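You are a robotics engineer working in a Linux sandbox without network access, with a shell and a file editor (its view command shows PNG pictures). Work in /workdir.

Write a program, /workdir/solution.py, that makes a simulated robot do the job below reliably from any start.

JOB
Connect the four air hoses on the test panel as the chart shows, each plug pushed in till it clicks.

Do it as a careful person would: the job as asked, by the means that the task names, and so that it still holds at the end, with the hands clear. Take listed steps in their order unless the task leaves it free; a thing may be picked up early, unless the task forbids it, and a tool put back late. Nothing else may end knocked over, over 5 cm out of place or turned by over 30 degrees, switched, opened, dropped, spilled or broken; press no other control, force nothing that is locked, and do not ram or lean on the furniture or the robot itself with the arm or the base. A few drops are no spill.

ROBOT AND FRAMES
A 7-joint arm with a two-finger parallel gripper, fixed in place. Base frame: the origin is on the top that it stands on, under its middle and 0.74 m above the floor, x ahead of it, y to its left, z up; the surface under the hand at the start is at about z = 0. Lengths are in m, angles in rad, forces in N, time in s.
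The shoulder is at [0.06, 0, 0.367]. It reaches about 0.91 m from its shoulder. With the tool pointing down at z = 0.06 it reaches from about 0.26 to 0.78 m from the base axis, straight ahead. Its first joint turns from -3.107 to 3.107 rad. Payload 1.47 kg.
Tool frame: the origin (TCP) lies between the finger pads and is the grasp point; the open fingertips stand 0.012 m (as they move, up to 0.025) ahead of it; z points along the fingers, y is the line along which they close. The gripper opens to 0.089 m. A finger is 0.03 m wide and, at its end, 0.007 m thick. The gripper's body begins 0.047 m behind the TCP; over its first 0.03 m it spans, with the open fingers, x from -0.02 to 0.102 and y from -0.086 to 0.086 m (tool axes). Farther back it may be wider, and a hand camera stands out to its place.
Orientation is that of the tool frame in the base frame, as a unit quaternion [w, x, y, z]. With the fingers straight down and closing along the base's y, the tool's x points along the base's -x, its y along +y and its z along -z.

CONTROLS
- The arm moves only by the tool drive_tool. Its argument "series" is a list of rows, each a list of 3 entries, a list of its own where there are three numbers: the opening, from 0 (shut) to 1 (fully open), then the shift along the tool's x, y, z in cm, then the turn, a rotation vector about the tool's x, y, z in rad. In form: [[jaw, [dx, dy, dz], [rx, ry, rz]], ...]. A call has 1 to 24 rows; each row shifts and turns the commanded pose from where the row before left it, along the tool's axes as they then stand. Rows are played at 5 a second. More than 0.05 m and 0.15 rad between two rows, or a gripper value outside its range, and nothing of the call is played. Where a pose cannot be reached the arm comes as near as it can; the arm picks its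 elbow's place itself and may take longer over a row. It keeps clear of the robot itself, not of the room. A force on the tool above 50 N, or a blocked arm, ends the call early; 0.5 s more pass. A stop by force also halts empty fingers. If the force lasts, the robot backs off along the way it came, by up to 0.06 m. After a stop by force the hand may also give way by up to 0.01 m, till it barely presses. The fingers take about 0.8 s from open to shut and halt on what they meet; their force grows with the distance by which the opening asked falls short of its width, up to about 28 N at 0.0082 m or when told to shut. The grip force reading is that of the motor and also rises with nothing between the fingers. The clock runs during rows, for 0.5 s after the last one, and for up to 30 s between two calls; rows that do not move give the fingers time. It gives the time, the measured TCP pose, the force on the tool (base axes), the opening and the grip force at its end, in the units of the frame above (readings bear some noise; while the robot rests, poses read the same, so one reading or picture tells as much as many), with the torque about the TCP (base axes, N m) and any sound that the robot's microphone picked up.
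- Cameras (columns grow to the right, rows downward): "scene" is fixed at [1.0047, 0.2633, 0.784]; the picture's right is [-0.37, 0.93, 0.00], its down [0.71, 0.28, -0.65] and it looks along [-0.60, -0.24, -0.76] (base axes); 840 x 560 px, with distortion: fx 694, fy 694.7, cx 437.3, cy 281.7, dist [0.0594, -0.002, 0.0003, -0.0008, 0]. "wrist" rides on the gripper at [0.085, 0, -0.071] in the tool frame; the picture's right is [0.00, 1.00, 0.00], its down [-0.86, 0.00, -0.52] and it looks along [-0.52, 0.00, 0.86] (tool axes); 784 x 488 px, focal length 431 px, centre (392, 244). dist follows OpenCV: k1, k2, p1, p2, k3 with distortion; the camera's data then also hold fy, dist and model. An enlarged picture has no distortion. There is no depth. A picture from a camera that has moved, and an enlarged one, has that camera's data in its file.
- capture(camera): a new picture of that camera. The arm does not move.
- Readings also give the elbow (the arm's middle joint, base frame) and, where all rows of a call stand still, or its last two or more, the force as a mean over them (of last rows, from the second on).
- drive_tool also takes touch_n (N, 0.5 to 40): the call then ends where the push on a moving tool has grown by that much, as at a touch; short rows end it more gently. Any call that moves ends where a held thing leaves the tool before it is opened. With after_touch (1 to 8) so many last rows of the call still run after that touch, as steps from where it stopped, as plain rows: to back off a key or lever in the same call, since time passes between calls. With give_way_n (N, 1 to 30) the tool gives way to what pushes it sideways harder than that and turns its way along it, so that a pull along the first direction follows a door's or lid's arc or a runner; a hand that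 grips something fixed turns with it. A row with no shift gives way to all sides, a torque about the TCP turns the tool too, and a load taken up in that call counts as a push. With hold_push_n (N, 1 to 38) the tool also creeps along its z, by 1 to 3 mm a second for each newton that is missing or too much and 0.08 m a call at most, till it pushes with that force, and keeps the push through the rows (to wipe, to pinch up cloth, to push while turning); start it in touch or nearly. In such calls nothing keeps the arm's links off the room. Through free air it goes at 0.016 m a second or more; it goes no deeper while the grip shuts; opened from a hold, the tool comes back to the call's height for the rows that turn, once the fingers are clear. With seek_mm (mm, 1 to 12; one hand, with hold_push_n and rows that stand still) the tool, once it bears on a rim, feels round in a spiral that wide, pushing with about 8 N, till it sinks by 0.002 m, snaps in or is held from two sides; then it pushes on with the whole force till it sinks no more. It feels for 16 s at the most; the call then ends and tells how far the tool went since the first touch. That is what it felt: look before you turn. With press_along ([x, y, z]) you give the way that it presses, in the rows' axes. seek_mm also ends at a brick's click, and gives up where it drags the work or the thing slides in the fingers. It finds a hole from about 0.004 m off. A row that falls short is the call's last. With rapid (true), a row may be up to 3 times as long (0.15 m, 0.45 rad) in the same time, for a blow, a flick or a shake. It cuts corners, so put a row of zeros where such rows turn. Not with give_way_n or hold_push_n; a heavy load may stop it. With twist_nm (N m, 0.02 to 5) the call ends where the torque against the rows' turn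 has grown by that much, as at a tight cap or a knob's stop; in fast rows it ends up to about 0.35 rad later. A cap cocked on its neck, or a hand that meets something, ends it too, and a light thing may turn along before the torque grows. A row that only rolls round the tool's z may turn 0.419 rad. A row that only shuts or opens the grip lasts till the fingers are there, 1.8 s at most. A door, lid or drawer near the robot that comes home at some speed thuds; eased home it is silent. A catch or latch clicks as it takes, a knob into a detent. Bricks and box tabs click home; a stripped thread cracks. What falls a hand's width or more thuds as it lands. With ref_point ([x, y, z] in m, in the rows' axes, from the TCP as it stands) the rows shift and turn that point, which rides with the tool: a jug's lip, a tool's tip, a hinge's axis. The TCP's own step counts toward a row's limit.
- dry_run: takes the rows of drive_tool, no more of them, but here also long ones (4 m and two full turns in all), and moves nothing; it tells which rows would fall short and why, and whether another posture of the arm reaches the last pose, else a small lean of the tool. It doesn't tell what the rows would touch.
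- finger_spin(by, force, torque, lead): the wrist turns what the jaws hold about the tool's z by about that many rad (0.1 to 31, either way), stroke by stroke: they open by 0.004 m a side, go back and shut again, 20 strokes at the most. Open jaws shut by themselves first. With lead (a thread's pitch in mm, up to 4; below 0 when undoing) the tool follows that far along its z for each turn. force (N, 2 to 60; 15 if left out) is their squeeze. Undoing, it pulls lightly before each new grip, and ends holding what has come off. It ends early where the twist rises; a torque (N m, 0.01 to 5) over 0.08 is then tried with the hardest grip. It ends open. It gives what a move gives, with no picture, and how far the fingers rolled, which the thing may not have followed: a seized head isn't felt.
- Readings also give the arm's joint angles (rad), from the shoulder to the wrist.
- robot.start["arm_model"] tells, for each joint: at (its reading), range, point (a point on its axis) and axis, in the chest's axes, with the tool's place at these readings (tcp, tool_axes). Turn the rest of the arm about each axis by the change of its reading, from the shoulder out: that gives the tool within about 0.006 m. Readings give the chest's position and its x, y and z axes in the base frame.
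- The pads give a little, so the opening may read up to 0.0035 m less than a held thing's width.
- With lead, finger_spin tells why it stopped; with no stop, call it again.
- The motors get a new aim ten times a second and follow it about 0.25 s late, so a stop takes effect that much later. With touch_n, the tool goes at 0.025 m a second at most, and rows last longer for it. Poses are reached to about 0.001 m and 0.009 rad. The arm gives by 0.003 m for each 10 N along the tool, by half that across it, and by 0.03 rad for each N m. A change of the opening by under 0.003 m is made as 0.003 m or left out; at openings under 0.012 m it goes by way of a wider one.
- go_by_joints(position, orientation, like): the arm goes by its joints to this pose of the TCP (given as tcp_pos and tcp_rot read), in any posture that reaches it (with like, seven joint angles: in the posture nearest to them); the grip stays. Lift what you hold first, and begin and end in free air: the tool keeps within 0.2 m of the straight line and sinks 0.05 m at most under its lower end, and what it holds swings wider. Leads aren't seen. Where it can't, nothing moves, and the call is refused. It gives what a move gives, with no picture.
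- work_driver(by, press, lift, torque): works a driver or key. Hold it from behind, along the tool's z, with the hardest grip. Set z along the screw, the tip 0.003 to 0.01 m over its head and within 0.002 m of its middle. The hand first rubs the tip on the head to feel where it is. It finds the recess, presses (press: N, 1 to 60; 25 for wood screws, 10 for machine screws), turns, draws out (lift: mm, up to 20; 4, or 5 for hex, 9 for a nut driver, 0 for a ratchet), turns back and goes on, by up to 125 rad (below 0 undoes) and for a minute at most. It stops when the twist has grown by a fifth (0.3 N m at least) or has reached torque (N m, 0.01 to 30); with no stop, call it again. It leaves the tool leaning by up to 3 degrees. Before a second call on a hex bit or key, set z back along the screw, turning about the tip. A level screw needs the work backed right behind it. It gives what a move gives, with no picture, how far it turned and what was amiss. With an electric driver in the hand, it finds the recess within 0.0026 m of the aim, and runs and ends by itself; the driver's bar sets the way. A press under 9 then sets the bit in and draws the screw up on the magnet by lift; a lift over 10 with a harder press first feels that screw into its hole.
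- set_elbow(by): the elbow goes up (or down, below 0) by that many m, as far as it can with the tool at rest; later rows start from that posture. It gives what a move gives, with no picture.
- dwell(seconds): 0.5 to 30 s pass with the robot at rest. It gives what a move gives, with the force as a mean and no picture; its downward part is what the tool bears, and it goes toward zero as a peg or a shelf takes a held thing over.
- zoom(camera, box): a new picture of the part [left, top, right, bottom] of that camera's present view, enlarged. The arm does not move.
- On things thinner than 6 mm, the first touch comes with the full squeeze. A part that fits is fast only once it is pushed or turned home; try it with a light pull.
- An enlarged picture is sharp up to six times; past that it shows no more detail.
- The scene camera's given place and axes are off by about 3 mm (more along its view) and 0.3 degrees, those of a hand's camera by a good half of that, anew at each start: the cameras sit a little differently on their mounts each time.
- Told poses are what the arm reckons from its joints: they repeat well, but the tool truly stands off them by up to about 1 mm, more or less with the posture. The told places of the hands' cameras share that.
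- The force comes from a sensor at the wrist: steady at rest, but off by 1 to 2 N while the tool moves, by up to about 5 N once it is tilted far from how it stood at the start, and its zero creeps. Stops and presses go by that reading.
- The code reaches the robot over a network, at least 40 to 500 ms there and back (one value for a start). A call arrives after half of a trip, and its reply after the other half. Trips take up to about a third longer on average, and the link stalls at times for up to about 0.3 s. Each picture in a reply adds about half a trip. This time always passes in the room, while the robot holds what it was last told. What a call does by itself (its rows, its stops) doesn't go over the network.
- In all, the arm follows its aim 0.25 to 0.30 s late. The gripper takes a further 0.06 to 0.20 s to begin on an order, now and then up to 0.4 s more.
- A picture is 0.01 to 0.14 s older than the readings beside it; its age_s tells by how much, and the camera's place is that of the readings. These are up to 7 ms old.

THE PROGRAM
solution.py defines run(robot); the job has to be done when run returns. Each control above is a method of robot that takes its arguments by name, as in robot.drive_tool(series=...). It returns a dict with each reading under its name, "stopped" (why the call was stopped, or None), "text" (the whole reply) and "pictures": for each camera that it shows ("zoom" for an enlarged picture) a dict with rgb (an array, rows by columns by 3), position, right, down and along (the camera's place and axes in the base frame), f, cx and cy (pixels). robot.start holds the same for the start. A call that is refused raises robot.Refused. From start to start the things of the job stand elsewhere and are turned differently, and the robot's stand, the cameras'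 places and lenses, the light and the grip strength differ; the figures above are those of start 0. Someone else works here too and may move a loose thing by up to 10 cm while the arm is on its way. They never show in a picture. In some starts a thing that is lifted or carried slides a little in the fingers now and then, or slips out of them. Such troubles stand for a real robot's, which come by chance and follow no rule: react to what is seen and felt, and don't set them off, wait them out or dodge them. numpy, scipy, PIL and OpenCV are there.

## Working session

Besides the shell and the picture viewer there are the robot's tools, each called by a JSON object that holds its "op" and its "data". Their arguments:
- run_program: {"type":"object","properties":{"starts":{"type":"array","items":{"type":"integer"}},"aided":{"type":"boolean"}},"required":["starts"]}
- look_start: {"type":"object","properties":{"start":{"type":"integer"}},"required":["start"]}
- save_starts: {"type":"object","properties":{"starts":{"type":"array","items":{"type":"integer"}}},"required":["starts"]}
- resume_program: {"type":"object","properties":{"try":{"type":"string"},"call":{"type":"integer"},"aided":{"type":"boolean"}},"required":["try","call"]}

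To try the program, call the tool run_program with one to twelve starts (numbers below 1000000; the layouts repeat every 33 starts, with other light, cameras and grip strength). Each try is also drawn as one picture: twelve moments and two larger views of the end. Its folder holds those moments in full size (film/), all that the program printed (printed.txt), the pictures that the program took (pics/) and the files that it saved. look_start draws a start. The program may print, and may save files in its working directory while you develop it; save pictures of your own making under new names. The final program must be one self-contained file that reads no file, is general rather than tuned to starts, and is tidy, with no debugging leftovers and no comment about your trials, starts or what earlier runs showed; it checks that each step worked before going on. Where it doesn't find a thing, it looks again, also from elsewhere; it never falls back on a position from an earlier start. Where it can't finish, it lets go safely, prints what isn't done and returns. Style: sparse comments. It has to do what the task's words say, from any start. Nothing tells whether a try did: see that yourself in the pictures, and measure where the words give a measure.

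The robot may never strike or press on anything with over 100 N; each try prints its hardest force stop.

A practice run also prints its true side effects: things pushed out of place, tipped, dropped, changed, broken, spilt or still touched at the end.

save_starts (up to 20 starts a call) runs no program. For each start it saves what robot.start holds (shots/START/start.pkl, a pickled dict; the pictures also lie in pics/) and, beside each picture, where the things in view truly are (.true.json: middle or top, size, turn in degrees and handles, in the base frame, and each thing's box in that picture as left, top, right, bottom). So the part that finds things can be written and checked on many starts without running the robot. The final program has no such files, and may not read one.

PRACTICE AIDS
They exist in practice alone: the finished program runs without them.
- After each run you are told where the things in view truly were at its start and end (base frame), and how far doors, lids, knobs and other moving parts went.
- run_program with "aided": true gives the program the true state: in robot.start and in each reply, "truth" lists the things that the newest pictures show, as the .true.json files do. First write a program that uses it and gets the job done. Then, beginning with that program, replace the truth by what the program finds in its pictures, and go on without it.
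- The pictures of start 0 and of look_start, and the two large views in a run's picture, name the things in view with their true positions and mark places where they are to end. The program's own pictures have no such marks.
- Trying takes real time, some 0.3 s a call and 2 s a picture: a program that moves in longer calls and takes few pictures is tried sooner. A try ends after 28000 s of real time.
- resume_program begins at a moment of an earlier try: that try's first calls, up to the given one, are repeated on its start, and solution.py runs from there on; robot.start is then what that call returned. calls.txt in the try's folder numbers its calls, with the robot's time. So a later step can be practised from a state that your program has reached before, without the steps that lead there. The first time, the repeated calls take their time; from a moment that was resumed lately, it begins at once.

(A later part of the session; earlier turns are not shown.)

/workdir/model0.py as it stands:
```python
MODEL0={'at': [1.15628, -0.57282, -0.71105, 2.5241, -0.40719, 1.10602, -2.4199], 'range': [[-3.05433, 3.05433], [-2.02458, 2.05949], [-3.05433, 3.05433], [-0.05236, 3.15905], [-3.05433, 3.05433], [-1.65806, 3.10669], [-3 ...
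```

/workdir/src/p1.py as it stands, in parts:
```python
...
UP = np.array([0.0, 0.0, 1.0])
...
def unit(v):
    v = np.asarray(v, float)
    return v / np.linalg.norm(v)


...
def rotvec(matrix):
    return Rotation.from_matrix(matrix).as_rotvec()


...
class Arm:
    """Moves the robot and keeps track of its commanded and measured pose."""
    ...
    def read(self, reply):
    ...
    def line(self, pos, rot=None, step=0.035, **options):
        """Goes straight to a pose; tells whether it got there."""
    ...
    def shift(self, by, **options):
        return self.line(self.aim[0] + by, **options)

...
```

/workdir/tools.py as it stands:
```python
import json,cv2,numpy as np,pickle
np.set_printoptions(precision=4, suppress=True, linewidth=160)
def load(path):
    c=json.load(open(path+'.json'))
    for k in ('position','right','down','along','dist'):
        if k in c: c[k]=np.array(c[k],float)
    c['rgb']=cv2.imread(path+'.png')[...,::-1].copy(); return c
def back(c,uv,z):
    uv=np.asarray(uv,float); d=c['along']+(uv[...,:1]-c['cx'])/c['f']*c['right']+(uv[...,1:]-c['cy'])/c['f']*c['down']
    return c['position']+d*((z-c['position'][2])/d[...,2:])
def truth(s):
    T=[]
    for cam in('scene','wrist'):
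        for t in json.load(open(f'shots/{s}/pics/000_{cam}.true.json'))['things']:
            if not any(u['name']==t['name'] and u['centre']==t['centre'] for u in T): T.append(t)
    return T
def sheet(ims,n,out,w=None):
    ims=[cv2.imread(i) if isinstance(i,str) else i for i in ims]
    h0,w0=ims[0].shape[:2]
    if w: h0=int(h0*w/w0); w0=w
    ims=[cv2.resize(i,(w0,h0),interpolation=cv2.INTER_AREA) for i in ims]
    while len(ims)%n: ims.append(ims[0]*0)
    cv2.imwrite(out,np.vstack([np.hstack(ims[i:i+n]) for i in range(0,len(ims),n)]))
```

{"op": "run_program", "data": {"starts": [1,4,6], "aided": true}}

```text
start 1: the program ran to its end; ended at 302 s after 235 calls; force stops 0; side effects: none; picture: runs/007_start1/film.png
truly, at the start (base frame, m): blue air hose middle [0.409, 0.227, 0.012]; blue hose plug middle [0.636, 0.225, 0.016], turned -90.0 degrees; blue hose plug middle [0.181, 0.229, 0.016], turned -90.0 degrees; red air hose middle [0.408, 0.145, 0.012]; red hose plug middle [0.636, 0.143, 0.016], turned -90.0 degrees; red hose plug middle [0.18, 0.147, 0.016], turned -90.0 degrees; yellow air hose middle [0.409, 0.268, 0.012]; yellow hose plug middle [0.637, 0.266, 0.016], turned -90.0 degrees; yellow hose plug middle [0.181, 0.27, 0.016], turned -90.0 degrees; green air hose middle [0.408, 0.186, 0.012]; green hose plug middle [0.636, 0.184, 0.016], turned -90.0 degrees; green hose plug middle [0.18, 0.188, 0.016], turned -90.0 degrees; air test panel middle [0.53, 0.011, 0.021], turned 179.0 degrees; hose board middle [0.408, 0.212, 0.005], turned 180.0 degrees; hose chart middle [0.48, -0.211, 0.133], turned 179.0 degrees
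truly, at the end (base frame, m): blue air hose middle [0.588, 0.015, 0.148]; blue hose plug middle [0.706, 0.035, 0.053], turned -24.0 degrees; blue hose plug middle [0.446, 0.039, 0.053], turned 111.0 degrees; red air hose middle [0.573, -0.006, 0.155]; red hose plug middle [0.668, 0.035, 0.052], turned -69.0 degrees; red hose plug middle [0.516, 0.038, 0.053], turned 66.0 degrees; yellow air hose middle [0.482, 0.018, 0.148]; yellow hose plug middle [0.63, 0.036, 0.053], turned -70.0 degrees; yellow hose plug middle [0.354, 0.04, 0.052], turned 66.0 degrees; green air hose middle [0.478, 0.007, 0.158]; green hose plug middle [0.592, 0.037, 0.053], turned -69.0 degrees; green hose plug middle [0.392, 0.039, 0.052], turned 65.0 degrees; hose board middle [0.408, 0.212, 0.005], turned 180.0 degrees
90.0 90 uv [0.353 0.185] panel [0.53, 0.011, 0.021] 179.0 t 157.3
   plan 0.66 0 [ 0.2856  0.3247  0.3566  2.4343  0.4052  1.1364 -2.7906] [ 0.4042  0.5204  0.0552  2.2122 -0.8275  0.9935 -0.4229]
   touch -0.0007 g [-0.0115  0.0006  0.02  ] gap 0.0136 28.0
   held0 (array([-0.0028,  0.0007,  0.0297]), 90, -91.0)
   held1 (array([-0.0015,  0.0011,  0.0295]), 1, 112.0) 0.0136
   held2 (array([-0.0019,  0.0009,  0.03  ]), 1, 112.0)
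   depth 0.0 0.0105 off -0.00038075437224143274 0.0008244546106316828 [0.0003, 0.0009, -0.0091] 'snap' 
==== yellow 3 [0.637, 0.266, 0.016] -90.0 90 uv [-0.103  0.23 ] panel [0.53, 0.011, 0.021] 179.0 t 192.3
   plan 0.95 0 [ 1.3593  0.9818 -0.9385  2.1559 -0.2631 -0.3507  1.2187] [ 0.4455  0.9174 -0.1439  1.5024 -0.6375  1.1132 -0.8096]
   touch -0.0015 g [-0.0109 -0.0001  0.0194] gap 0.0136 27.6
   held0 (array([-0.0023, -0.001 ,  0.0291]), 90, -90.0)
   held1 (array([-0.0033,  0.0016,  0.0283]), 0, -68.0) 0.0136
   held2 (array([-0.0033,  0.0005,  0.0286]), 0, -68.0)
   depth 0.0014 0.0126 off 0.0006364911798809864 0.0022483100721913266 [0.0006, 0.0016, -0.0095] 'snap' 
==== blue 1 [0.658, 0.259, 0.016] -13.0 90 uv [-0.124  0.223] panel [0.53, 0.011, 0.021] 179.0 t 230.3
   plan 0.7 0 [-0.4303  0.9336  0.7802  1.8071  0.5773  0.3789 -1.8398] [ 0.3861  1.1915 -0.1453  0.9981 -0.5776  1.2802 -0.9768]
   touch -0.0006 g [-0.0119 -0.      0.0197] gap 0.0136 27.7
   held0 (array([-0.003 ,  0.0001,  0.0294]), 90, -12.0)
   held1 (array([-0.0032,  0.0005,  0.029 ]), 1, -24.0) 0.0136
   held2 (array([-0.0024, -0.0001,  0.0292]), 1, -24.0)
   depth 0.0018 0.0124 off 0.0005175478834006309 0.0012714157069184655 [0.0006, 0.0014, -0.0093] 'snap' 
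   line short after blue1 [-0.0026 -0.0399 -0.0632] [ 0.522  1.379 -0.33   0.405 -0.332  1.689 -1.143]
==== yellow D [0.329, 0.222, 0.016] 41.0 90 uv [0.205 0.18 ] panel [0.53, 0.011, 0.021] 179.0 t 266.1
   plan 0.71 0 [ 0.1586  0.3431  0.0752  2.3807  0.8209  1.0643 -2.7045] [ 0.4798  0.3737  0.0823  2.481  -0.8113  0.9363 -0.2806]
   touch -0.0008 g [-0.0116 -0.0001  0.0202] gap 0.0136 28.0
   held0 (array([-0.0018, -0.0002,  0.0309]), 91, 39.0)
   held1 (array([-0.0021,  0.0007,  0.0302]), 3, 66.0) 0.0136
   held2 (array([-0.0027,  0.0007,  0.0306]), 3, 66.0)
   depth 0.0006 0.0129 off -0.002040928263674051 0.0009202890798424872 [0.0, 0.0015, -0.0118] 'snap' 
[('b', 0.053, 2), ('b', 0.053, 2), ('r', 0.052, 0), ('r', 0.053, 1), ('y', 0.053, 2), ('y', 0.052, 0), ('g', 0.053, 1), ('g', 0.052, 0)]

start 4: the program ran to its end; ended at 373 s after 235 calls; force stops 0; side effects: none; picture: runs/007_start4/film.png
truly, at the start (base frame, m): blue air hose middle [0.542, 0.083, 0.012]; blue hose plug middle [0.769, 0.078, 0.016], turned -91.0 degrees; blue hose plug middle [0.314, 0.088, 0.016], turned -91.0 degrees; red air hose middle [0.54, 0.002, 0.012]; red hose plug middle [0.767, -0.004, 0.016], turned -91.0 degrees; red hose plug middle [0.312, 0.006, 0.016], turned -91.0 degrees; yellow air hose middle [0.542, 0.124, 0.012]; yellow hose plug middle [0.77, 0.119, 0.016], turned -91.0 degrees; yellow hose plug middle [0.315, 0.129, 0.016], turned -91.0 degrees; green air hose middle [0.541, 0.042, 0.012]; green hose plug middle [0.768, 0.037, 0.016], turned -91.0 degrees; green hose plug middle [0.313, 0.047, 0.016], turned -91.0 degrees; air test panel middle [0.641, -0.114, 0.021], turned 177.0 degrees; hose board middle [0.541, 0.068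, 0.005], turned 179.0 degrees; hose chart middle [0.621, -0.359, 0.133], turned 167.0 degrees
truly, at the end (base frame, m): blue air hose middle [0.712, -0.074, 0.069]; blue hose plug middle [0.839, 0.016, 0.007], turned -157.0 degrees; blue hose plug middle [0.559, -0.083, 0.053], turned 109.0 degrees; red air hose middle [0.684, -0.14, 0.154]; red hose plug middle [0.781, -0.097, 0.058], turned -62.0 degrees; red hose plug middle [0.628, -0.088, 0.053], turned 64.0 degrees; yellow air hose middle [0.593, -0.105, 0.147]; yellow hose plug middle [0.742, -0.093, 0.053], turned -73.0 degrees; yellow hose plug middle [0.467, -0.078, 0.053], turned 61.0 degrees; green air hose middle [0.586, -0.119, 0.158]; green hose plug middle [0.705, -0.091, 0.053], turned -72.0 degrees; green hose plug middle [0.503, -0.081, 0.058], turned 60.0 degrees; hose board middle [0.541, 0.068, 0.005], turned 179.0 degrees
 0.158] panel [0.641, -0.114, 0.021] 177.0 t 198.9
   plan 0.97 0 [-0.36    0.532   0.5597  2.1641 -0.0733  1.3432 -2.8215] [ 0.1234  0.676   0.0112  1.9357 -0.9449  0.9581 -0.6511]
   touch -0.0009 g [-0.0118  0.0003  0.0196] gap 0.0136 28.0
   held0 (array([-0.003 ,  0.0002,  0.0293]), 90, -92.0)
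   held1 (array([-0.0025, -0.0006,  0.0301]), 0, 110.0) 0.0136
   held2 (array([-0.0021, -0.0009,  0.03  ]), 0, 110.0)
   depth 0.0 0.0107 off 0.0010298098341685405 0.0010126763061409202 [0.0004, 0.002, -0.0084] 'snap' 
==== yellow 3 [0.77, 0.119, 0.016] -91.0 90 uv [-0.117  0.212] panel [0.641, -0.114, 0.021] 177.0 t 239.1
   plan 0.24 0 [ 0.5501  0.91   -0.4193  1.8579 -0.0182 -0.3712  0.4574] [ 0.1773  1.2676 -0.1436  0.8698 -0.6236  1.2278 -1.1116]
   touch -0.0003 g [-0.0118 -0.0001  0.0207] gap 0.0136 28.1
   held0 (array([-0.003 , -0.0001,  0.0304]), 90, -90.0)
   held1 (array([-0.0013,  0.0001,  0.032 ]), 1, -71.0) 0.0136
   held2 (array([-0.0017, -0.0001,  0.0314]), 1, -71.0)
   depth -0.0006 0.0102 off 0.002859686160900585 0.0005026140352927879 [0.0019, 0.0012, -0.0088] 'snap' 
   line short after yellow3 [-0.004  -0.0335 -0.0541] [ 0.295  1.375 -0.12   0.375 -0.572  1.635 -1.227]
==== blue 1 [0.795, 0.106, 0.016] -27.0 90 uv [-0.142  0.201] panel [0.641, -0.114, 0.021] 177.0 t 281.0
   plan 1.11 20 [-0.4083  1.1037  0.5744  1.3082  0.529   0.6036 -1.704 ] [ 0.1599  1.394  -0.2334  0.6862 -0.5886  1.0166 -1.4304]
   touch -0.0004 g [-0.0119  0.0002  0.0201] gap 0.0136 27.6
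   held0 (array([-0.0027, -0.0003,  0.0304]), 90, -26.0)
   held1 (array([-0.0033, -0.0011,  0.0307]), 1, -51.0) 0.0136
   held2 (array([-0.0017, -0.0004,  0.0313]), 1, -51.0)
   depth -0.0008 0.0021 off 0.0013213352260192993 0.000555401733595044 [0.0007, 0.0006, -0.0009] '' FAIL None
==== yellow D [0.438, 0.089, 0.016] 44.0 90 uv [0.213 0.165] panel [0.641, -0.114, 0.021] 177.0 t 334.3
   plan 0.29 0 [-0.3719  0.6158  0.3053  1.9467  0.3688  1.2824 -2.6316] [ 0.1542  0.494   0.0052  2.2674 -1.0172  0.8809 -0.4892]
   touch -0.0008 g [-0.0114  0.0001  0.0202] gap 0.0136 27.7
   held0 (array([-0.0027,  0.0001,  0.0299]), 90, 44.0)
   held1 (array([-0.0031, -0.    ,  0.03  ]), 1, 64.0) 0.0136
   held2 (array([-0.0032, -0.0012,  0.0302]), 1, 64.0)
   depth 0.0008 0.0121 off 0.0006636642759862128 0.0019421555896095687 [0.0009, 0.0021, -0.0089] 'snap' 
[('b', 0.007, 90), ('b', 0.053, 2), ('r', 0.058, 5), ('r', 0.053, 0), ('y', 0.053, 2), ('y', 0.053, 4), ('g', 0.053, 1), ('g', 0.058, 5)]

start 6: the program ran to its end; ended at 356 s after 277 calls; force stops 1, the hardest at 50 N; side effects: none; picture: runs/007_start6/film.png
truly, at the start (base frame, m): blue air hose middle [0.64, 0.187, 0.012]; blue hose plug middle [0.867, 0.187, 0.016], turned -90.0 degrees; blue hose plug middle [0.412, 0.188, 0.016], turned -90.0 degrees; red air hose middle [0.639, 0.106, 0.012]; red hose plug middle [0.867, 0.105, 0.016], turned -90.0 degrees; red hose plug middle [0.412, 0.106, 0.016], turned -90.0 degrees; yellow air hose middle [0.64, 0.228, 0.012]; yellow hose plug middle [0.867, 0.228, 0.016], turned -90.0 degrees; yellow hose plug middle [0.412, 0.229, 0.016], turned -90.0 degrees; green air hose middle [0.639, 0.146, 0.012]; green hose plug middle [0.867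, 0.146, 0.016], turned -90.0 degrees; green hose plug middle [0.412, 0.147, 0.016], turned -90.0 degrees; hose board middle [0.64, 0.172, 0.005], turned 180.0 degrees; air test panel middle [0.587, -0.025, 0.021], turned 177.0 degrees
truly, at the end (base frame, m): blue air hose middle [0.604, -0.044, 0.092]; blue hose plug middle [0.71, 0.05, 0.015], turned -62.0 degrees; blue hose plug middle [0.504, 0.006, 0.055], turned 66.0 degrees; red air hose middle [0.634, -0.061, 0.14]; red hose plug middle [0.726, -0.005, 0.053], turned -71.0 degrees; red hose plug middle [0.574, 0.002, 0.053], turned 64.0 degrees; yellow air hose middle [0.55, 0.008, 0.088]; yellow hose plug middle [0.689, -0.004, 0.053], turned -70.0 degrees; yellow hose plug middle [0.412, 0.011, 0.053], turned 153.0 degrees; green air hose middle [0.585, -0.019, 0.061]; green hose plug middle [0.65, -0.001, 0.052], turned 19.0 degrees; green hose plug middle [0.451, 0.008, 0.053], turned 108.0 degrees; hose board middle [0.64, 0.172, 0.005], turned 180.0 degrees
0.26 0 [ 0.5072  1.2152 -0.3865  1.1454 -0.3086  0.0419  0.8171] [ 0.2526  1.0819  0.0043  1.1855 -0.7425  1.245  -0.8804]
   touch -0.0005 g [-0.0115 -0.0001  0.0195] gap 0.0135 28.2
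   held0 (array([-0.0028, -0.0001,  0.0292]), 90, -90.0)
   held1 (array([-0.003 , -0.0004,  0.0302]), 1, -72.0) 0.0135
   held2 (array([-0.002 , -0.0002,  0.0302]), 1, -72.0)
   depth -0.0011 0.0102 off 0.0012986274996888956 0.0018235619148301992 [0.001, 0.0021, -0.0088] 'snap' 
==== blue 1 [0.706, 0.043, 0.014] -80.0 48 uv [-0.115  0.047] panel [0.587, -0.025, 0.021] 177.0 t 261.9
   plan 0.26 10 [-0.1131  0.7453  0.1262  2.157  -0.1568 -0.5834 -0.063 ] [ 0.2558  1.3104 -0.0574  0.788  -0.7173  1.2417 -1.144 ]
   line short look blue1 [ 0.0058 -0.0046  0.0205] [-0.061  0.942  0.07   2.046 -0.14  -0.698 -0.073]
   touch 0.0336 g [-0.0407 -0.0072  0.0382] gap 0.0 20.1
==== blue 1 [0.708, 0.042, 0.014] -69.0 47 uv [-0.117  0.046] panel [0.587, -0.025, 0.021] 177.0 t 282.4
   plan 0.52 10 [-0.552   0.84    0.5391  2.1292 -0.2203 -0.4566 -0.4501] [ 0.2223  1.3119  0.0265  0.7815 -0.7997  1.2657 -1.1242]
   STOP drive_tool stopped in row 3: the force on the tool passed its limit at 50 N (the readings are from after the stop); the c
   line short look blue1 [ 0.0027 -0.0011  0.0229] [-0.459  0.99   0.421  2.033 -0.307 -0.546 -0.393]
   touch 0.0347 g [-0.0387 -0.0018  0.0425] gap 0.0 22.6
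==== blue 1 [0.709, 0.046, 0.015] -64.0 46 uv [-0.118  0.05 ] panel [0.587, -0.025, 0.021] 177.0 t 303.1
   plan 0.71 10 [-0.6944  0.9037  0.6965  2.1136 -0.1703 -0.372  -0.6669] [ 0.2223  1.3119  0.0265  0.7815 -0.7997  1.2657 -1.1242]
   line short look blue1 [0.0052 0.0016 0.0162] [-0.585  1.07   0.571  2.005 -0.26  -0.483 -0.648]
   touch 0.0289 g [-0.0363 -0.0016  0.0354] gap 0.0 22.3
==== yellow D [0.404, 0.245, 0.016] -144.0 90 uv [0.197 0.233] panel [0.587, -0.025, 0.021] 177.0 t 323.5
   plan 0.27 0 [-0.0276  0.4946  0.2666  2.162   0.7564  1.0334 -2.5452] [ 0.4112  0.4465  0.0052  2.3489 -0.8406  0.9332 -0.3852]
   touch -0.0011 g [-0.0113  0.0002  0.0201] gap 0.0135 27.9
   held0 (array([-0.0025,  0.0003,  0.0297]), 90, -144.0)
   held1 (array([-0.0026, -0.0005,  0.0304]), 0, 154.0) 0.0135
   held2 (array([-0.0025,  0.0002,  0.0298]), 0, 154.0)
   depth 0.0015 0.0121 off -0.00030848120565827187 0.0023841748981687024 [0.0007, 0.0027, -0.0099] 'snap' 
[('b', 0.015, 46), ('b', 0.055, 4), ('r', 0.053, 1), ('r', 0.053, 0), ('y', 0.053, 3), ('y', 0.053, 4), ('g', 0.052, 1), ('g', 0.053, 2)]
```

```bash
cd /workdir; for s in 4 6; do echo start $s; grep "^====\|depth\|short\|MOVED\|heard\|LOST\|held2" runs/007_start$s/printed.txt | cut -c1-150 | head -24; done; cat >> tools.py <<'EOF'
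def log(run):
    L=pickle.load(open(f'runs/{run}/log.pkl','rb'))
    for d in L: d['rgb']=cv2.imdecode(d['png'],1)[...,::-1].copy()
    return L
def lab(d,g=0.8):
    im=(255*(d['rgb'][...,::-1]/255)**g).astype('uint8').copy(); cv2.putText(im,d['tag'],(5,22),0,0.7,(0,255,255),2); return im
EOF
python3 -c "
from tools import *
L=log('007_start6'); sheet([lab(d) for d in L if d['tag'].startswith(('over','end'))][1:10],3,'tmp/a.png',620)"
```

```text
start 4
==== red 2 [0.767, -0.004, 0.016] -91.0 90 uv [-0.12   0.089] panel [0.641, -0.114, 0.021] 177.0 t 15.1
   held2 (array([ 0.0011, -0.0017,  0.0329]), 1, -60.0)
   depth -0.0022 0.0058 off 0.0026983930345178247 0.0029197200490320733 [0.0012, 0.0035, -0.0062] '' FAIL None
   line short low red2 [-0.0036 -0.0049 -0.0185] [ 0.354  1.237 -0.342  0.778 -0.398  1.278 -1.335]
==== red A [0.427, -0.006, 0.016] 75.0 90 uv [0.219 0.07 ] panel [0.641, -0.114, 0.021] 177.0 t 69.7
   held2 (array([-0.0022, -0.0011,  0.03  ]), 0, 65.0)
   depth -0.0002 0.0108 off 0.0029758782165405268 -0.00026502961395655455 [0.002, 0.0009, -0.0092] 'snap' 
==== green 4 [0.768, 0.037, 0.016] -91.0 90 uv [-0.119  0.13 ] panel [0.641, -0.114, 0.021] 177.0 t 107.7
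   held2 (array([-0.0019, -0.0004,  0.0314]), 1, -71.0)
   depth -0.0005 0.0108 off 0.0027193217164244925 0.0005112438140946097 [0.0021, 0.0012, -0.0096] 'snap' 
==== green C [0.372, 0.041, 0.016] 60.0 90 uv [0.277 0.114] panel [0.641, -0.114, 0.021] 177.0 t 147.9
   held2 (array([-0.0026,  0.0001,  0.0298]), 1, 65.0)
   depth 0.0003 0.0049 off 0.0024913253683258637 0.000404029391365345 [0.0025, 0.0008, -0.0025] '' FAIL None
   line short low greenC [-0.001  -0.0062 -0.0035] [ 0.201  0.424  0.138  2.072 -0.813  1.148 -0.639]
==== blue B [0.314, 0.088, 0.016] -91.0 90 uv [0.337 0.158] panel [0.641, -0.114, 0.021] 177.0 t 198.9
   held2 (array([-0.0021, -0.0009,  0.03  ]), 0, 110.0)
   depth 0.0 0.0107 off 0.0010298098341685405 0.0010126763061409202 [0.0004, 0.002, -0.0084] 'snap' 
==== yellow 3 [0.77, 0.119, 0.016] -91.0 90 uv [-0.117  0.212] panel [0.641, -0.114, 0.021] 177.0 t 239.1
   held2 (array([-0.0017, -0.0001,  0.0314]), 1, -71.0)
   depth -0.0006 0.0102 off 0.002859686160900585 0.0005026140352927879 [0.0019, 0.0012, -0.0088] 'snap' 
   line short after yellow3 [-0.004  -0.0335 -0.0541] [ 0.295  1.375 -0.12   0.375 -0.572  1.635 -1.227]
==== blue 1 [0.795, 0.106, 0.016] -27.0 90 uv [-0.142  0.201] panel [0.641, -0.114, 0.021] 177.0 t 281.0
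   held2 (array([-0.0017, -0.0004,  0.0313]), 1, -51.0)
   depth -0.0008 0.0021 off 0.0013213352260192993 0.000555401733595044 [0.0007, 0.0006, -0.0009] '' FAIL None
start 6
==== red 2 [0.867, 0.105, 0.016] -90.0 90 uv [-0.273  0.117] panel [0.587, -0.025, 0.021] 177.0 t 12.1
   held2 (array([-0.0023, -0.0007,  0.0303]), 1, -70.0)
   depth -0.0002 0.0116 off 0.0010200942521519192 0.0020037797121570744 [0.001, 0.0023, -0.0097] 'snap' 
   line short low red2 [-0.0038 -0.0281 -0.0308] [ 0.387  1.457 -0.215  0.398 -0.485  1.611 -1.121]
   line short after red2 [-0.0036 -0.0443 -0.07  ] [ 0.473  1.41  -0.496  0.504 -0.216  1.557 -1.166]
==== red A [0.417, 0.118, 0.016] 57.0 90 uv [0.177 0.107] panel [0.587, -0.025, 0.021] 177.0 t 52.3
   held2 (array([-0.003 , -0.0001,  0.0295]), 1, 65.0)
   depth 0.0007 0.0111 off 0.0014513810444814466 0.001149725344284763 [0.0011, 0.001, -0.0091] 'snap' 
==== green C [0.412, 0.147, 0.016] -90.0 90 uv [0.184 0.136] panel [0.587, -0.025, 0.021] 177.0 t 87.5
   held2 (array([-0.0031, -0.0008,  0.0303]), 0, 109.0)
   depth 0.0 0.0113 off -0.000372790998741008 0.0005886161945817804 [0.0006, 0.0016, -0.0097] 'snap' 
==== green 4 [0.784, 0.13, 0.016] -61.0 90 uv [-0.189  0.138] panel [0.587, -0.025, 0.021] 177.0 t 122.4
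   heard thud carry
   line short carry [ 0.1003  0.0352 -0.0127] [-0.276  0.883  0.456  1.761 -0.14  -0.037 -0.574]
   LOST
==== green 4 [0.769, 0.18, 0.016] -86.0 90 uv [-0.171  0.187] panel [0.587, -0.025, 0.021] 177.0 t 149.0
   held2 (array([-0.0014, -0.0002,  0.0307]), 0, 18.0)
   depth -0.0004 0.0114 off 0.0018736390281225376 0.0014633191743287023 [0.0012, 0.0014, -0.01] 'snap' 
==== blue B [0.407, 0.201, 0.016] 39.0 90 uv [0.192 0.189] panel [0.587, -0.025, 0.021] 177.0 t 187.1
   held2 (array([-0.003 , -0.0007,  0.0291]), 1, 66.0)
   depth 0.001 0.0108 off -1.582575465706998e-06 0.003598782951778775 [0.0002, 0.004, -0.009] '' FAIL stopped in row 5: it sank and bears again, or is
==== yellow 3 [0.867, 0.228, 0.016] -90.0 90 uv [-0.266  0.24 ] panel [0.587, -0.025, 0.021] 177.0 t 222.9
   held2 (array([-0.002 , -0.0002,  0.0302]), 1, -72.0)
   depth -0.0011 0.0102 off 0.0012986274996888956 0.0018235619148301992 [0.001, 0.0021, -0.0088] 'snap' 
```

View /workdir/tmp/a.png

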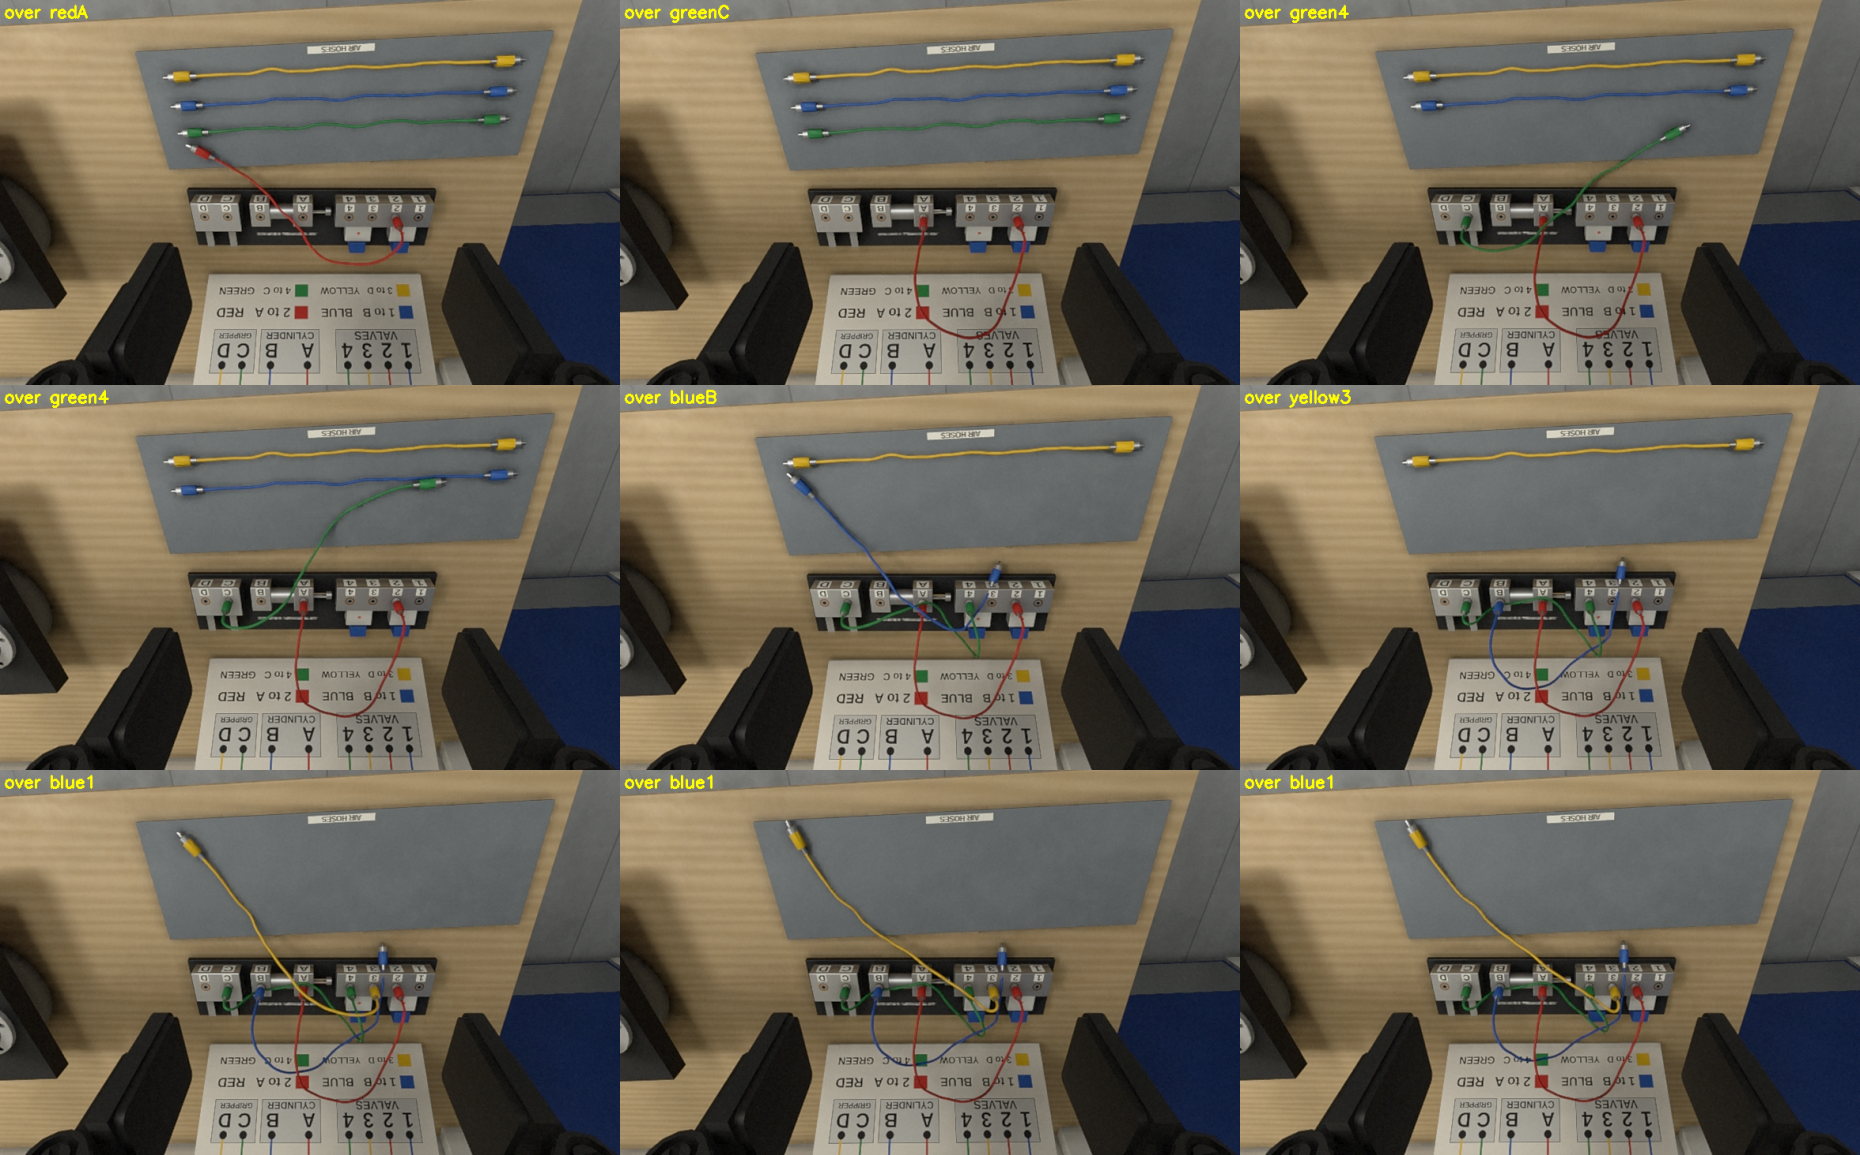

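```bash
cd /workdir; sed -n 1,45p runs/007_start1/calls.txt | tr '\n' ';'; echo; head -8 runs/007_start1/printed.txt; cat > src/exp_ins.py <<'EOF'
np.set_printoptions(precision=4, suppress=True, linewidth=200)
def run(robot):
    robot.start.setdefault('arm_model',MODEL0)
    if 'tcp_pos' not in robot.start: robot.start.update(robot.dwell(seconds=.5))
    a=Arm(robot); a.jaw=0.
    R=a.rot; lat=R[:,1]; side=unit(np.cross(UP,lat)); side*=np.sign(side[1])
    T=robot.capture(camera='wrist')['truth']
    t=[t for t in T if t['name']=='red hose plug' and t['tilt']<30][0]; print(t['centre'],a.pos)
    p0=a.pos+np.array([0.668,0.0353,0.062])-t['centre']
    def st(tag):
        d=a.pos-p0; print(tag,'pos %.1f %.1f %.1f'%(1e3*d@lat,1e3*d@side,-1e3*d[2]),'F %.1f %.1f %.1f'%(a.force@lat,a.force@side,a.force[2]),a.heard)
    for off in [(0,0),(1.5,0),(3,0),(-3,0),(4.5,0),(0,1.5),(0,3),(0,-3),(0,4.5),(0,-4.5)]:
        p=p0+1e-3*(off[0]*lat+off[1]*side)
        a.line(p+.004*UP,R); st('--- %s'%(off,))
        for d in (0,2,4,6):
            a.line(p-d*1e-3*UP,R); st('  cmd %d'%d)
        a.line(p+.006*UP,R)
    a.line(p0+.002*UP,R)
    for d in np.arange(4,20,1.):
        a.line(p0-d*1e-3*UP,R); st('  cmd %d'%d)
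        if a.heard or a.force[2]>35: break
    for i in range(12):
        a.shift(.001*UP); st('  pull')
        if a.force[2]<-14: break
EOF
cat model0.py src/p1.py src/exp_ins.py > solution.py
```

```text
1 1.8 s drive_tool;2 4.4 s go_by_joints;3 4.6 s capture;4 6.2 s go_by_joints;5 6.4 s capture;6 6.7 s zoom;7 7.0 s zoom;8 8.4 s drive_tool;9 8.5 s capture;10 11.0 s go_by_joints;11 12.6 s drive_tool;12 12.8 s capture;13 16.2 s go_by_joints;14 17.4 s drive_tool;15 17.6 s capture;16 17.9 s zoom;17 19.2 s drive_tool;18 19.4 s zoom;19 21.2 s drive_tool;20 22.5 s drive_tool;21 24.0 s drive_tool;22 25.0 s drive_tool;23 26.3 s drive_tool;24 26.5 s zoom;25 27.9 s drive_tool;26 32.4 s drive_tool;27 33.6 s drive_tool;28 33.8 s capture;29 34.0 s zoom;30 35.3 s drive_tool;31 35.5 s zoom;32 37.0 s drive_tool;33 40.8 s drive_tool;34 41.9 s drive_tool;35 43.6 s drive_tool;36 43.8 s capture;37 45.2 s drive_tool;38 47.3 s go_by_joints;39 49.0 s drive_tool;40 49.2 s capture;41 52.4 s go_by_joints;42 53.7 s drive_tool;43 53.9 s capture;44 54.2 s zoom;45 55.4 s drive_tool;
==== red 2 [0.636, 0.143, 0.016] -90.0 90 uv [-0.104  0.107] panel [0.53, 0.011, 0.021] 179.0 t 12.6
   plan 0.57 0 [ 0.9989  0.8076 -0.7155  2.353  -0.0487 -0.6098  0.6998] [ 0.4141  1.035  -0.1396  1.2853 -0.6133  1.1833 -0.8849]
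   touch -0.0014 g [-0.0108  0.0004  0.02  ] gap 0.0136 27.4
   held0 (array([-0.0021, -0.0017,  0.0296]), 90, -90.0)
   held1 (array([-0.0032,  0.001 ,  0.0282]), 3, -68.0) 0.0136
   held2 (array([-0.0027,  0.0001,  0.0285]), 3, -68.0)
   depth 0.0021 0.0134 off 0.000956912666448508 0.0011082394927860494 [0.0007, 0.0021, -0.0098] 'snap' 
==== red A [0.322, 0.131, 0.016] 69.0 90 uv [0.21  0.089] panel [0.53, 0.011, 0.021] 179.0 t 49.0
```

{"op": "resume_program", "data": {"try": "runs/007_start1", "call": 30, "aided": true}}

```text
start 1: the program ran to its end; ended at 112 s after 87 calls; force stops 0; side effects: air panel is still touched; air red plug0 is still touched; picture: runs/008_start1/film.png
truly, at the start (base frame, m): blue air hose middle [0.409, 0.227, 0.012]; blue hose plug middle [0.636, 0.225, 0.016], turned -90.0 degrees; blue hose plug middle [0.181, 0.229, 0.016], turned -90.0 degrees; red air hose middle [0.408, 0.145, 0.012]; red hose plug middle [0.636, 0.143, 0.016], turned -90.0 degrees; red hose plug middle [0.18, 0.147, 0.016], turned -90.0 degrees; yellow air hose middle [0.409, 0.268, 0.012]; yellow hose plug middle [0.637, 0.266, 0.016], turned -90.0 degrees; yellow hose plug middle [0.181, 0.27, 0.016], turned -90.0 degrees; green air hose middle [0.408, 0.186, 0.012]; green hose plug middle [0.636, 0.184, 0.016], turned -90.0 degrees; green hose plug middle [0.18, 0.188, 0.016], turned -90.0 degrees; air test panel middle [0.53, 0.011, 0.021], turned 179.0 degrees; hose board middle [0.408, 0.212, 0.005], turned 180.0 degrees; hose chart middle [0.48, -0.211, 0.133], turned 179.0 degrees
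truly, at the end (base frame, m): blue air hose middle [0.409, 0.227, 0.012]; blue hose plug middle [0.636, 0.225, 0.016], turned -90.0 degrees; blue hose plug middle [0.181, 0.229, 0.016], turned -90.0 degrees; red air hose middle [0.516, 0.054, 0.064]; red hose plug middle [0.669, 0.034, 0.061], turned -68.0 degrees; red hose plug middle [0.322, 0.131, 0.016], turned 69.0 degrees; yellow air hose middle [0.409, 0.268, 0.012]; yellow hose plug middle [0.637, 0.266, 0.016], turned -90.0 degrees; yellow hose plug middle [0.181, 0.27, 0.016], turned -90.0 degrees; green air hose middle [0.408, 0.186, 0.012]; green hose plug middle [0.636, 0.184, 0.016], turned -90.0 degrees; green hose plug middle [0.18, 0.188, 0.016], turned -90.0 degrees; air test panel middle [0.53, 0.011, 0.021], turned 179.0 degrees; hose board middle [0.408, 0.212, 0.005], turned 180.0 degrees; hose chart middle [0.48, -0.211, 0.133], turned 179.0 degrees
pos -3.0 -0.6 -4.2 F 0.7 0.1 0.0 
  cmd 0 pos -2.7 -0.7 0.4 F 0.5 -0.2 0.1 
  cmd 2 pos -2.5 -0.7 1.8 F 0.9 0.1 1.7 
  cmd 4 pos -2.6 -0.6 1.9 F 1.6 -0.2 3.7 
  cmd 6 pos -1.2 -0.5 2.7 F 3.0 0.3 5.0 
--- (4.5, 0) pos 4.6 -1.3 -3.3 F 0.4 0.0 0.0 
  cmd 0 pos 4.4 -0.7 0.8 F 0.5 0.2 0.0 
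  cmd 2 pos 4.5 -0.6 1.1 F -0.6 0.4 2.4 
  cmd 4 pos 4.6 -0.4 1.2 F -1.8 0.3 6.2 
  cmd 6 pos 4.7 -0.3 1.2 F -3.8 0.2 10.0 
--- (0, 1.5) pos 0.0 1.2 -3.9 F 0.5 0.0 -0.2 
  cmd 0 pos -0.2 0.9 0.2 F 0.7 0.1 0.1 
  cmd 2 pos -0.4 0.3 1.4 F -1.6 -0.6 2.7 
  cmd 4 pos -0.4 0.3 2.6 F -1.9 -0.5 4.5 
  cmd 6 pos -0.3 0.4 3.0 F -2.7 -0.8 6.2 
--- (0, 3) pos -0.0 2.1 -4.0 F 0.7 0.2 0.4 
  cmd 0 pos 0.3 2.2 0.3 F 0.7 0.1 -0.1 
  cmd 2 pos 0.2 1.7 1.9 F 0.0 -0.4 1.5 
  cmd 4 pos 0.2 1.7 2.0 F -1.3 -0.2 4.0 
  cmd 6 pos 0.1 1.2 2.7 F -3.2 -0.7 6.4 
--- (0, -3) pos -0.1 -4.4 -3.2 F 0.4 0.4 0.2 
  cmd 0 pos 0.5 -3.9 0.2 F 0.6 0.2 0.1 
  cmd 2 pos 0.4 -3.8 1.2 F -0.2 0.3 2.7 
  cmd 4 pos 0.4 -3.8 1.2 F -1.6 1.0 6.0 
  cmd 6 pos 0.5 -3.7 1.3 F -3.7 0.8 9.6 
--- (0, 4.5) pos 0.4 3.2 -3.1 F 0.5 -0.2 -0.1 
  cmd 0 pos 0.4 3.1 -0.4 F 0.4 0.1 -0.2 
  cmd 2 pos 0.5 2.7 1.8 F 0.2 -0.1 1.0 
  cmd 4 pos 0.6 2.8 1.9 F -1.4 -0.0 4.1 
  cmd 6 pos 0.7 2.9 2.0 F -3.1 -0.1 7.6 
--- (0, -4.5) pos 0.7 -6.7 -4.6 F 0.4 0.0 0.2 
  cmd 0 pos 0.6 -6.1 -0.0 F 0.4 0.0 0.2 
  cmd 2 pos 0.8 -6.1 1.1 F 0.2 0.2 2.3 
  cmd 4 pos 0.9 -6.0 1.3 F -1.9 0.1 6.7 
  cmd 6 pos 1.0 -5.9 1.4 F -2.8 -0.1 8.7 
  cmd 4 pos 0.4 -1.3 1.6 F -1.4 0.7 4.7 
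  cmd 5 pos 0.5 -1.3 1.7 F -2.6 0.0 6.3 
  cmd 6 pos 0.5 -1.2 1.7 F -3.6 0.1 7.9 
  cmd 7 pos 0.6 -1.1 1.7 F -4.3 0.2 9.7 
  cmd 8 pos 0.6 -1.1 1.8 F -5.4 0.3 11.4 
  cmd 9 pos 1.5 -1.0 2.2 F -9.3 -0.9 22.6 
  cmd 10 pos 2.1 5.5 7.4 F -7.6 4.3 25.5 
  cmd 11 pos 1.7 5.4 7.9 F -5.4 8.4 28.4 
  cmd 12 pos 0.8 1.4 11.5 F -3.8 10.0 28.5 
  cmd 13 pos 0.8 1.0 11.5 F -3.2 10.2 29.5 
  cmd 14 pos 0.9 1.0 11.5 F -4.7 9.2 31.8 
  cmd 15 pos 0.9 1.1 11.6 F -5.9 9.3 33.8 
  cmd 16 pos 0.9 1.1 11.6 F -7.3 9.0 35.8 
  pull pos 0.9 1.0 11.6 F -6.1 9.2 34.2 
  pull pos 0.9 1.0 11.6 F -4.9 9.1 32.2 
  pull pos 0.9 1.0 11.6 F -4.8 9.2 31.9 
  pull pos 0.9 0.9 11.5 F -3.7 9.3 30.0 
  pull pos 0.9 0.9 11.5 F -2.5 9.4 28.1 
  pull pos 1.0 1.0 11.4 F -1.4 10.3 26.0 
  pull pos 1.1 1.0 11.4 F -2.6 9.7 25.2 
  pull pos 1.0 0.9 11.4 F -1.6 10.6 23.2 
  pull pos 1.0 0.8 11.4 F -0.9 9.9 21.4 
  pull pos 0.9 0.7 11.3 F -0.1 9.8 19.6 
  pull pos 0.9 0.6 11.3 F 0.8 9.9 17.7 
  pull pos 0.4 0.3 11.4 F 1.3 9.6 16.0
```

```bash
cd /workdir; cat $(ls -d runs/* | tail -1)/printed.txt
```

```text
[0.668, 0.035, 0.07] [0.6681 0.0564 0.0894]
--- (0, 0) pos -0.7 -0.5 -3.5 F 0.5 0.1 0.0 
  cmd 0 pos -0.8 -0.9 0.6 F 0.0 -0.8 0.5 
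  cmd 2 pos -0.5 -0.3 1.5 F -0.7 -0.4 2.8 
  cmd 4 pos -0.7 -0.4 2.7 F -1.6 -0.5 4.6 
  cmd 6 pos -0.6 -0.2 3.5 F -2.8 -0.4 6.7 
--- (1.5, 0) pos 1.2 -0.1 -3.2 F 0.7 0.2 -0.2 
  cmd 0 pos 1.7 0.1 0.4 F 0.3 0.2 -0.1 
  cmd 2 pos 1.7 0.3 1.2 F -0.8 0.3 2.6 
  cmd 4 pos 1.7 0.4 1.3 F -2.3 1.0 5.7 
  cmd 6 pos 1.8 0.5 1.3 F -3.9 1.1 9.1 
--- (3, 0) pos 2.9 -0.2 -4.0 F 0.4 0.2 -0.1 
  cmd 0 pos 3.1 -0.5 0.6 F 0.5 0.2 -0.3 
  cmd 2 pos 3.1 -0.4 1.0 F -0.6 0.2 2.8 
  cmd 4 pos 3.2 -0.3 1.0 F -1.8 0.3 5.3 
  cmd 6 pos 3.3 -0.2 1.1 F -3.6 0.2 9.2 
--- (-3, 0) pos -3.0 -0.6 -4.2 F 0.7 0.1 0.0 
  cmd 0 pos -2.7 -0.7 0.4 F 0.5 -0.2 0.1 
  cmd 2 pos -2.5 -0.7 1.8 F 0.9 0.1 1.7 
  cmd 4 pos -2.6 -0.6 1.9 F 1.6 -0.2 3.7 
  cmd 6 pos -1.2 -0.5 2.7 F 3.0 0.3 5.0 
--- (4.5, 0) pos 4.6 -1.3 -3.3 F 0.4 0.0 0.0 
  cmd 0 pos 4.4 -0.7 0.8 F 0.5 0.2 0.0 
  cmd 2 pos 4.5 -0.6 1.1 F -0.6 0.4 2.4 
  cmd 4 pos 4.6 -0.4 1.2 F -1.8 0.3 6.2 
  cmd 6 pos 4.7 -0.3 1.2 F -3.8 0.2 10.0 
--- (0, 1.5) pos 0.0 1.2 -3.9 F 0.5 0.0 -0.2 
  cmd 0 pos -0.2 0.9 0.2 F 0.7 0.1 0.1 
  cmd 2 pos -0.4 0.3 1.4 F -1.6 -0.6 2.7 
  cmd 4 pos -0.4 0.3 2.6 F -1.9 -0.5 4.5 
  cmd 6 pos -0.3 0.4 3.0 F -2.7 -0.8 6.2 
--- (0, 3) pos -0.0 2.1 -4.0 F 0.7 0.2 0.4 
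  cmd 0 pos 0.3 2.2 0.3 F 0.7 0.1 -0.1 
  cmd 2 pos 0.2 1.7 1.9 F 0.0 -0.4 1.5 
  cmd 4 pos 0.2 1.7 2.0 F -1.3 -0.2 4.0 
  cmd 6 pos 0.1 1.2 2.7 F -3.2 -0.7 6.4 
--- (0, -3) pos -0.1 -4.4 -3.2 F 0.4 0.4 0.2 
  cmd 0 pos 0.5 -3.9 0.2 F 0.6 0.2 0.1 
  cmd 2 pos 0.4 -3.8 1.2 F -0.2 0.3 2.7 
  cmd 4 pos 0.4 -3.8 1.2 F -1.6 1.0 6.0 
  cmd 6 pos 0.5 -3.7 1.3 F -3.7 0.8 9.6 
--- (0, 4.5) pos 0.4 3.2 -3.1 F 0.5 -0.2 -0.1 
  cmd 0 pos 0.4 3.1 -0.4 F 0.4 0.1 -0.2 
  cmd 2 pos 0.5 2.7 1.8 F 0.2 -0.1 1.0 
  cmd 4 pos 0.6 2.8 1.9 F -1.4 -0.0 4.1 
  cmd 6 pos 0.7 2.9 2.0 F -3.1 -0.1 7.6 
--- (0, -4.5) pos 0.7 -6.7 -4.6 F 0.4 0.0 0.2 
  cmd 0 pos 0.6 -6.1 -0.0 F 0.4 0.0 0.2 
  cmd 2 pos 0.8 -6.1 1.1 F 0.2 0.2 2.3 
  cmd 4 pos 0.9 -6.0 1.3 F -1.9 0.1 6.7 
  cmd 6 pos 1.0 -5.9 1.4 F -2.8 -0.1 8.7 
  cmd 4 pos 0.4 -1.3 1.6 F -1.4 0.7 4.7 
  cmd 5 pos 0.5 -1.3 1.7 F -2.6 0.0 6.3 
  cmd 6 pos 0.5 -1.2 1.7 F -3.6 0.1 7.9 
  cmd 7 pos 0.6 -1.1 1.7 F -4.3 0.2 9.7 
  cmd 8 pos 0.6 -1.1 1.8 F -5.4 0.3 11.4 
  cmd 9 pos 1.5 -1.0 2.2 F -9.3 -0.9 22.6 
  cmd 10 pos 2.1 5.5 7.4 F -7.6 4.3 25.5 
  cmd 11 pos 1.7 5.4 7.9 F -5.4 8.4 28.4 
  cmd 12 pos 0.8 1.4 11.5 F -3.8 10.0 28.5 
  cmd 13 pos 0.8 1.0 11.5 F -3.2 10.2 29.5 
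  cmd 14 pos 0.9 1.0 11.5 F -4.7 9.2 31.8 
  cmd 15 pos 0.9 1.1 11.6 F -5.9 9.3 33.8 
  cmd 16 pos 0.9 1.1 11.6 F -7.3 9.0 35.8 
  pull pos 0.9 1.0 11.6 F -6.1 9.2 34.2 
  pull pos 0.9 1.0 11.6 F -4.9 9.1 32.2 
  pull pos 0.9 1.0 11.6 F -4.8 9.2 31.9 
  pull pos 0.9 0.9 11.5 F -3.7 9.3 30.0 
  pull pos 0.9 0.9 11.5 F -2.5 9.4 28.1 
  pull pos 1.0 1.0 11.4 F -1.4 10.3 26.0 
  pull pos 1.1 1.0 11.4 F -2.6 9.7 25.2 
  pull pos 1.0 0.9 11.4 F -1.6 10.6 23.2 
  pull pos 1.0 0.8 11.4 F -0.9 9.9 21.4 
  pull pos 0.9 0.7 11.3 F -0.1 9.8 19.6 
  pull pos 0.9 0.6 11.3 F 0.8 9.9 17.7 
  pull pos 0.4 0.3 11.4 F 1.3 9.6 16.0 
```

```bash
cd /workdir; cat > src/exp_ins.py <<'EOF'
np.set_printoptions(precision=4, suppress=True, linewidth=200)
def run(robot):
    robot.start.setdefault('arm_model',MODEL0)
    if 'tcp_pos' not in robot.start: robot.start.update(robot.dwell(seconds=.5))
    a=Arm(robot); a.jaw=0.
    R=a.rot; lat=R[:,1]; side=unit(np.cross(UP,lat)); side*=np.sign(side[1])
    T=robot.capture(camera='wrist')['truth']
    t=[t for t in T if t['name']=='red hose plug' and t['tilt']<30][0]; print(t['centre'],a.pos)
    p0=a.pos+np.array([0.668,0.0353,0.061])-t['centre']-.0012*lat-.0003*side
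    def st(tag,o=None):
        d=a.pos-p0; print(tag,'pos %.1f %.1f %.1f'%(1e3*d@lat,1e3*d@side,-1e3*d[2]),'F %.1f %.1f %.1f'%(a.force@lat,a.force@side,a.force[2]),'rot',np.round(np.degrees(rotvec(a.rot@R.T)),1),a.heard,(o['time_s'],(o['stopped'] or '')[:40]) if o else '')
    def step(d,**k):
        return a.read(robot.drive_tool(series=[[0,(100*d@R).tolist(),[0,0,0]]],**k))
    Z=[0,[0,0,0],[0,0,0]]
    def home(p):
        for i in range(2):
            a.aim=(a.pos,a.rot); a.line(p,R)
    for off in [(0,0),(1.5,0),(0,-1.5),(2.5,0)]:
        p=p0+1e-3*(off[0]*lat+off[1]*side)
        home(p+.003*UP); st('--- %s'%(off,))
        o=step(-.012*UP,touch_n=3); st('  touch',o)
        o=a.read(robot.drive_tool(series=[Z]*10,hold_push_n=9,give_way_n=1.5,press_along=list(R.T@-UP))); st('  hold',o)
        o=step(.008*UP);o=step(.008*UP); st('  out')
    home(p0+.003*UP); st('start'); F0=a.force
    o=step(-.012*UP,touch_n=3); st('  touch',o)
    for i in range(16):
        F=a.force-F0; F[2]=0
        o=step(-.0018*UP+.00025*F); st('  step')
        if a.heard or a.force[2]>32: break
    for i in range(25):
        F=a.force-F0; F[2]=0
        step(.002*UP+.00025*F); st('  pull')
        if a.force[2]<-14: break
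EOF
cat model0.py src/p1.py src/exp_ins.py > solution.py
```

```text
(no output)
```

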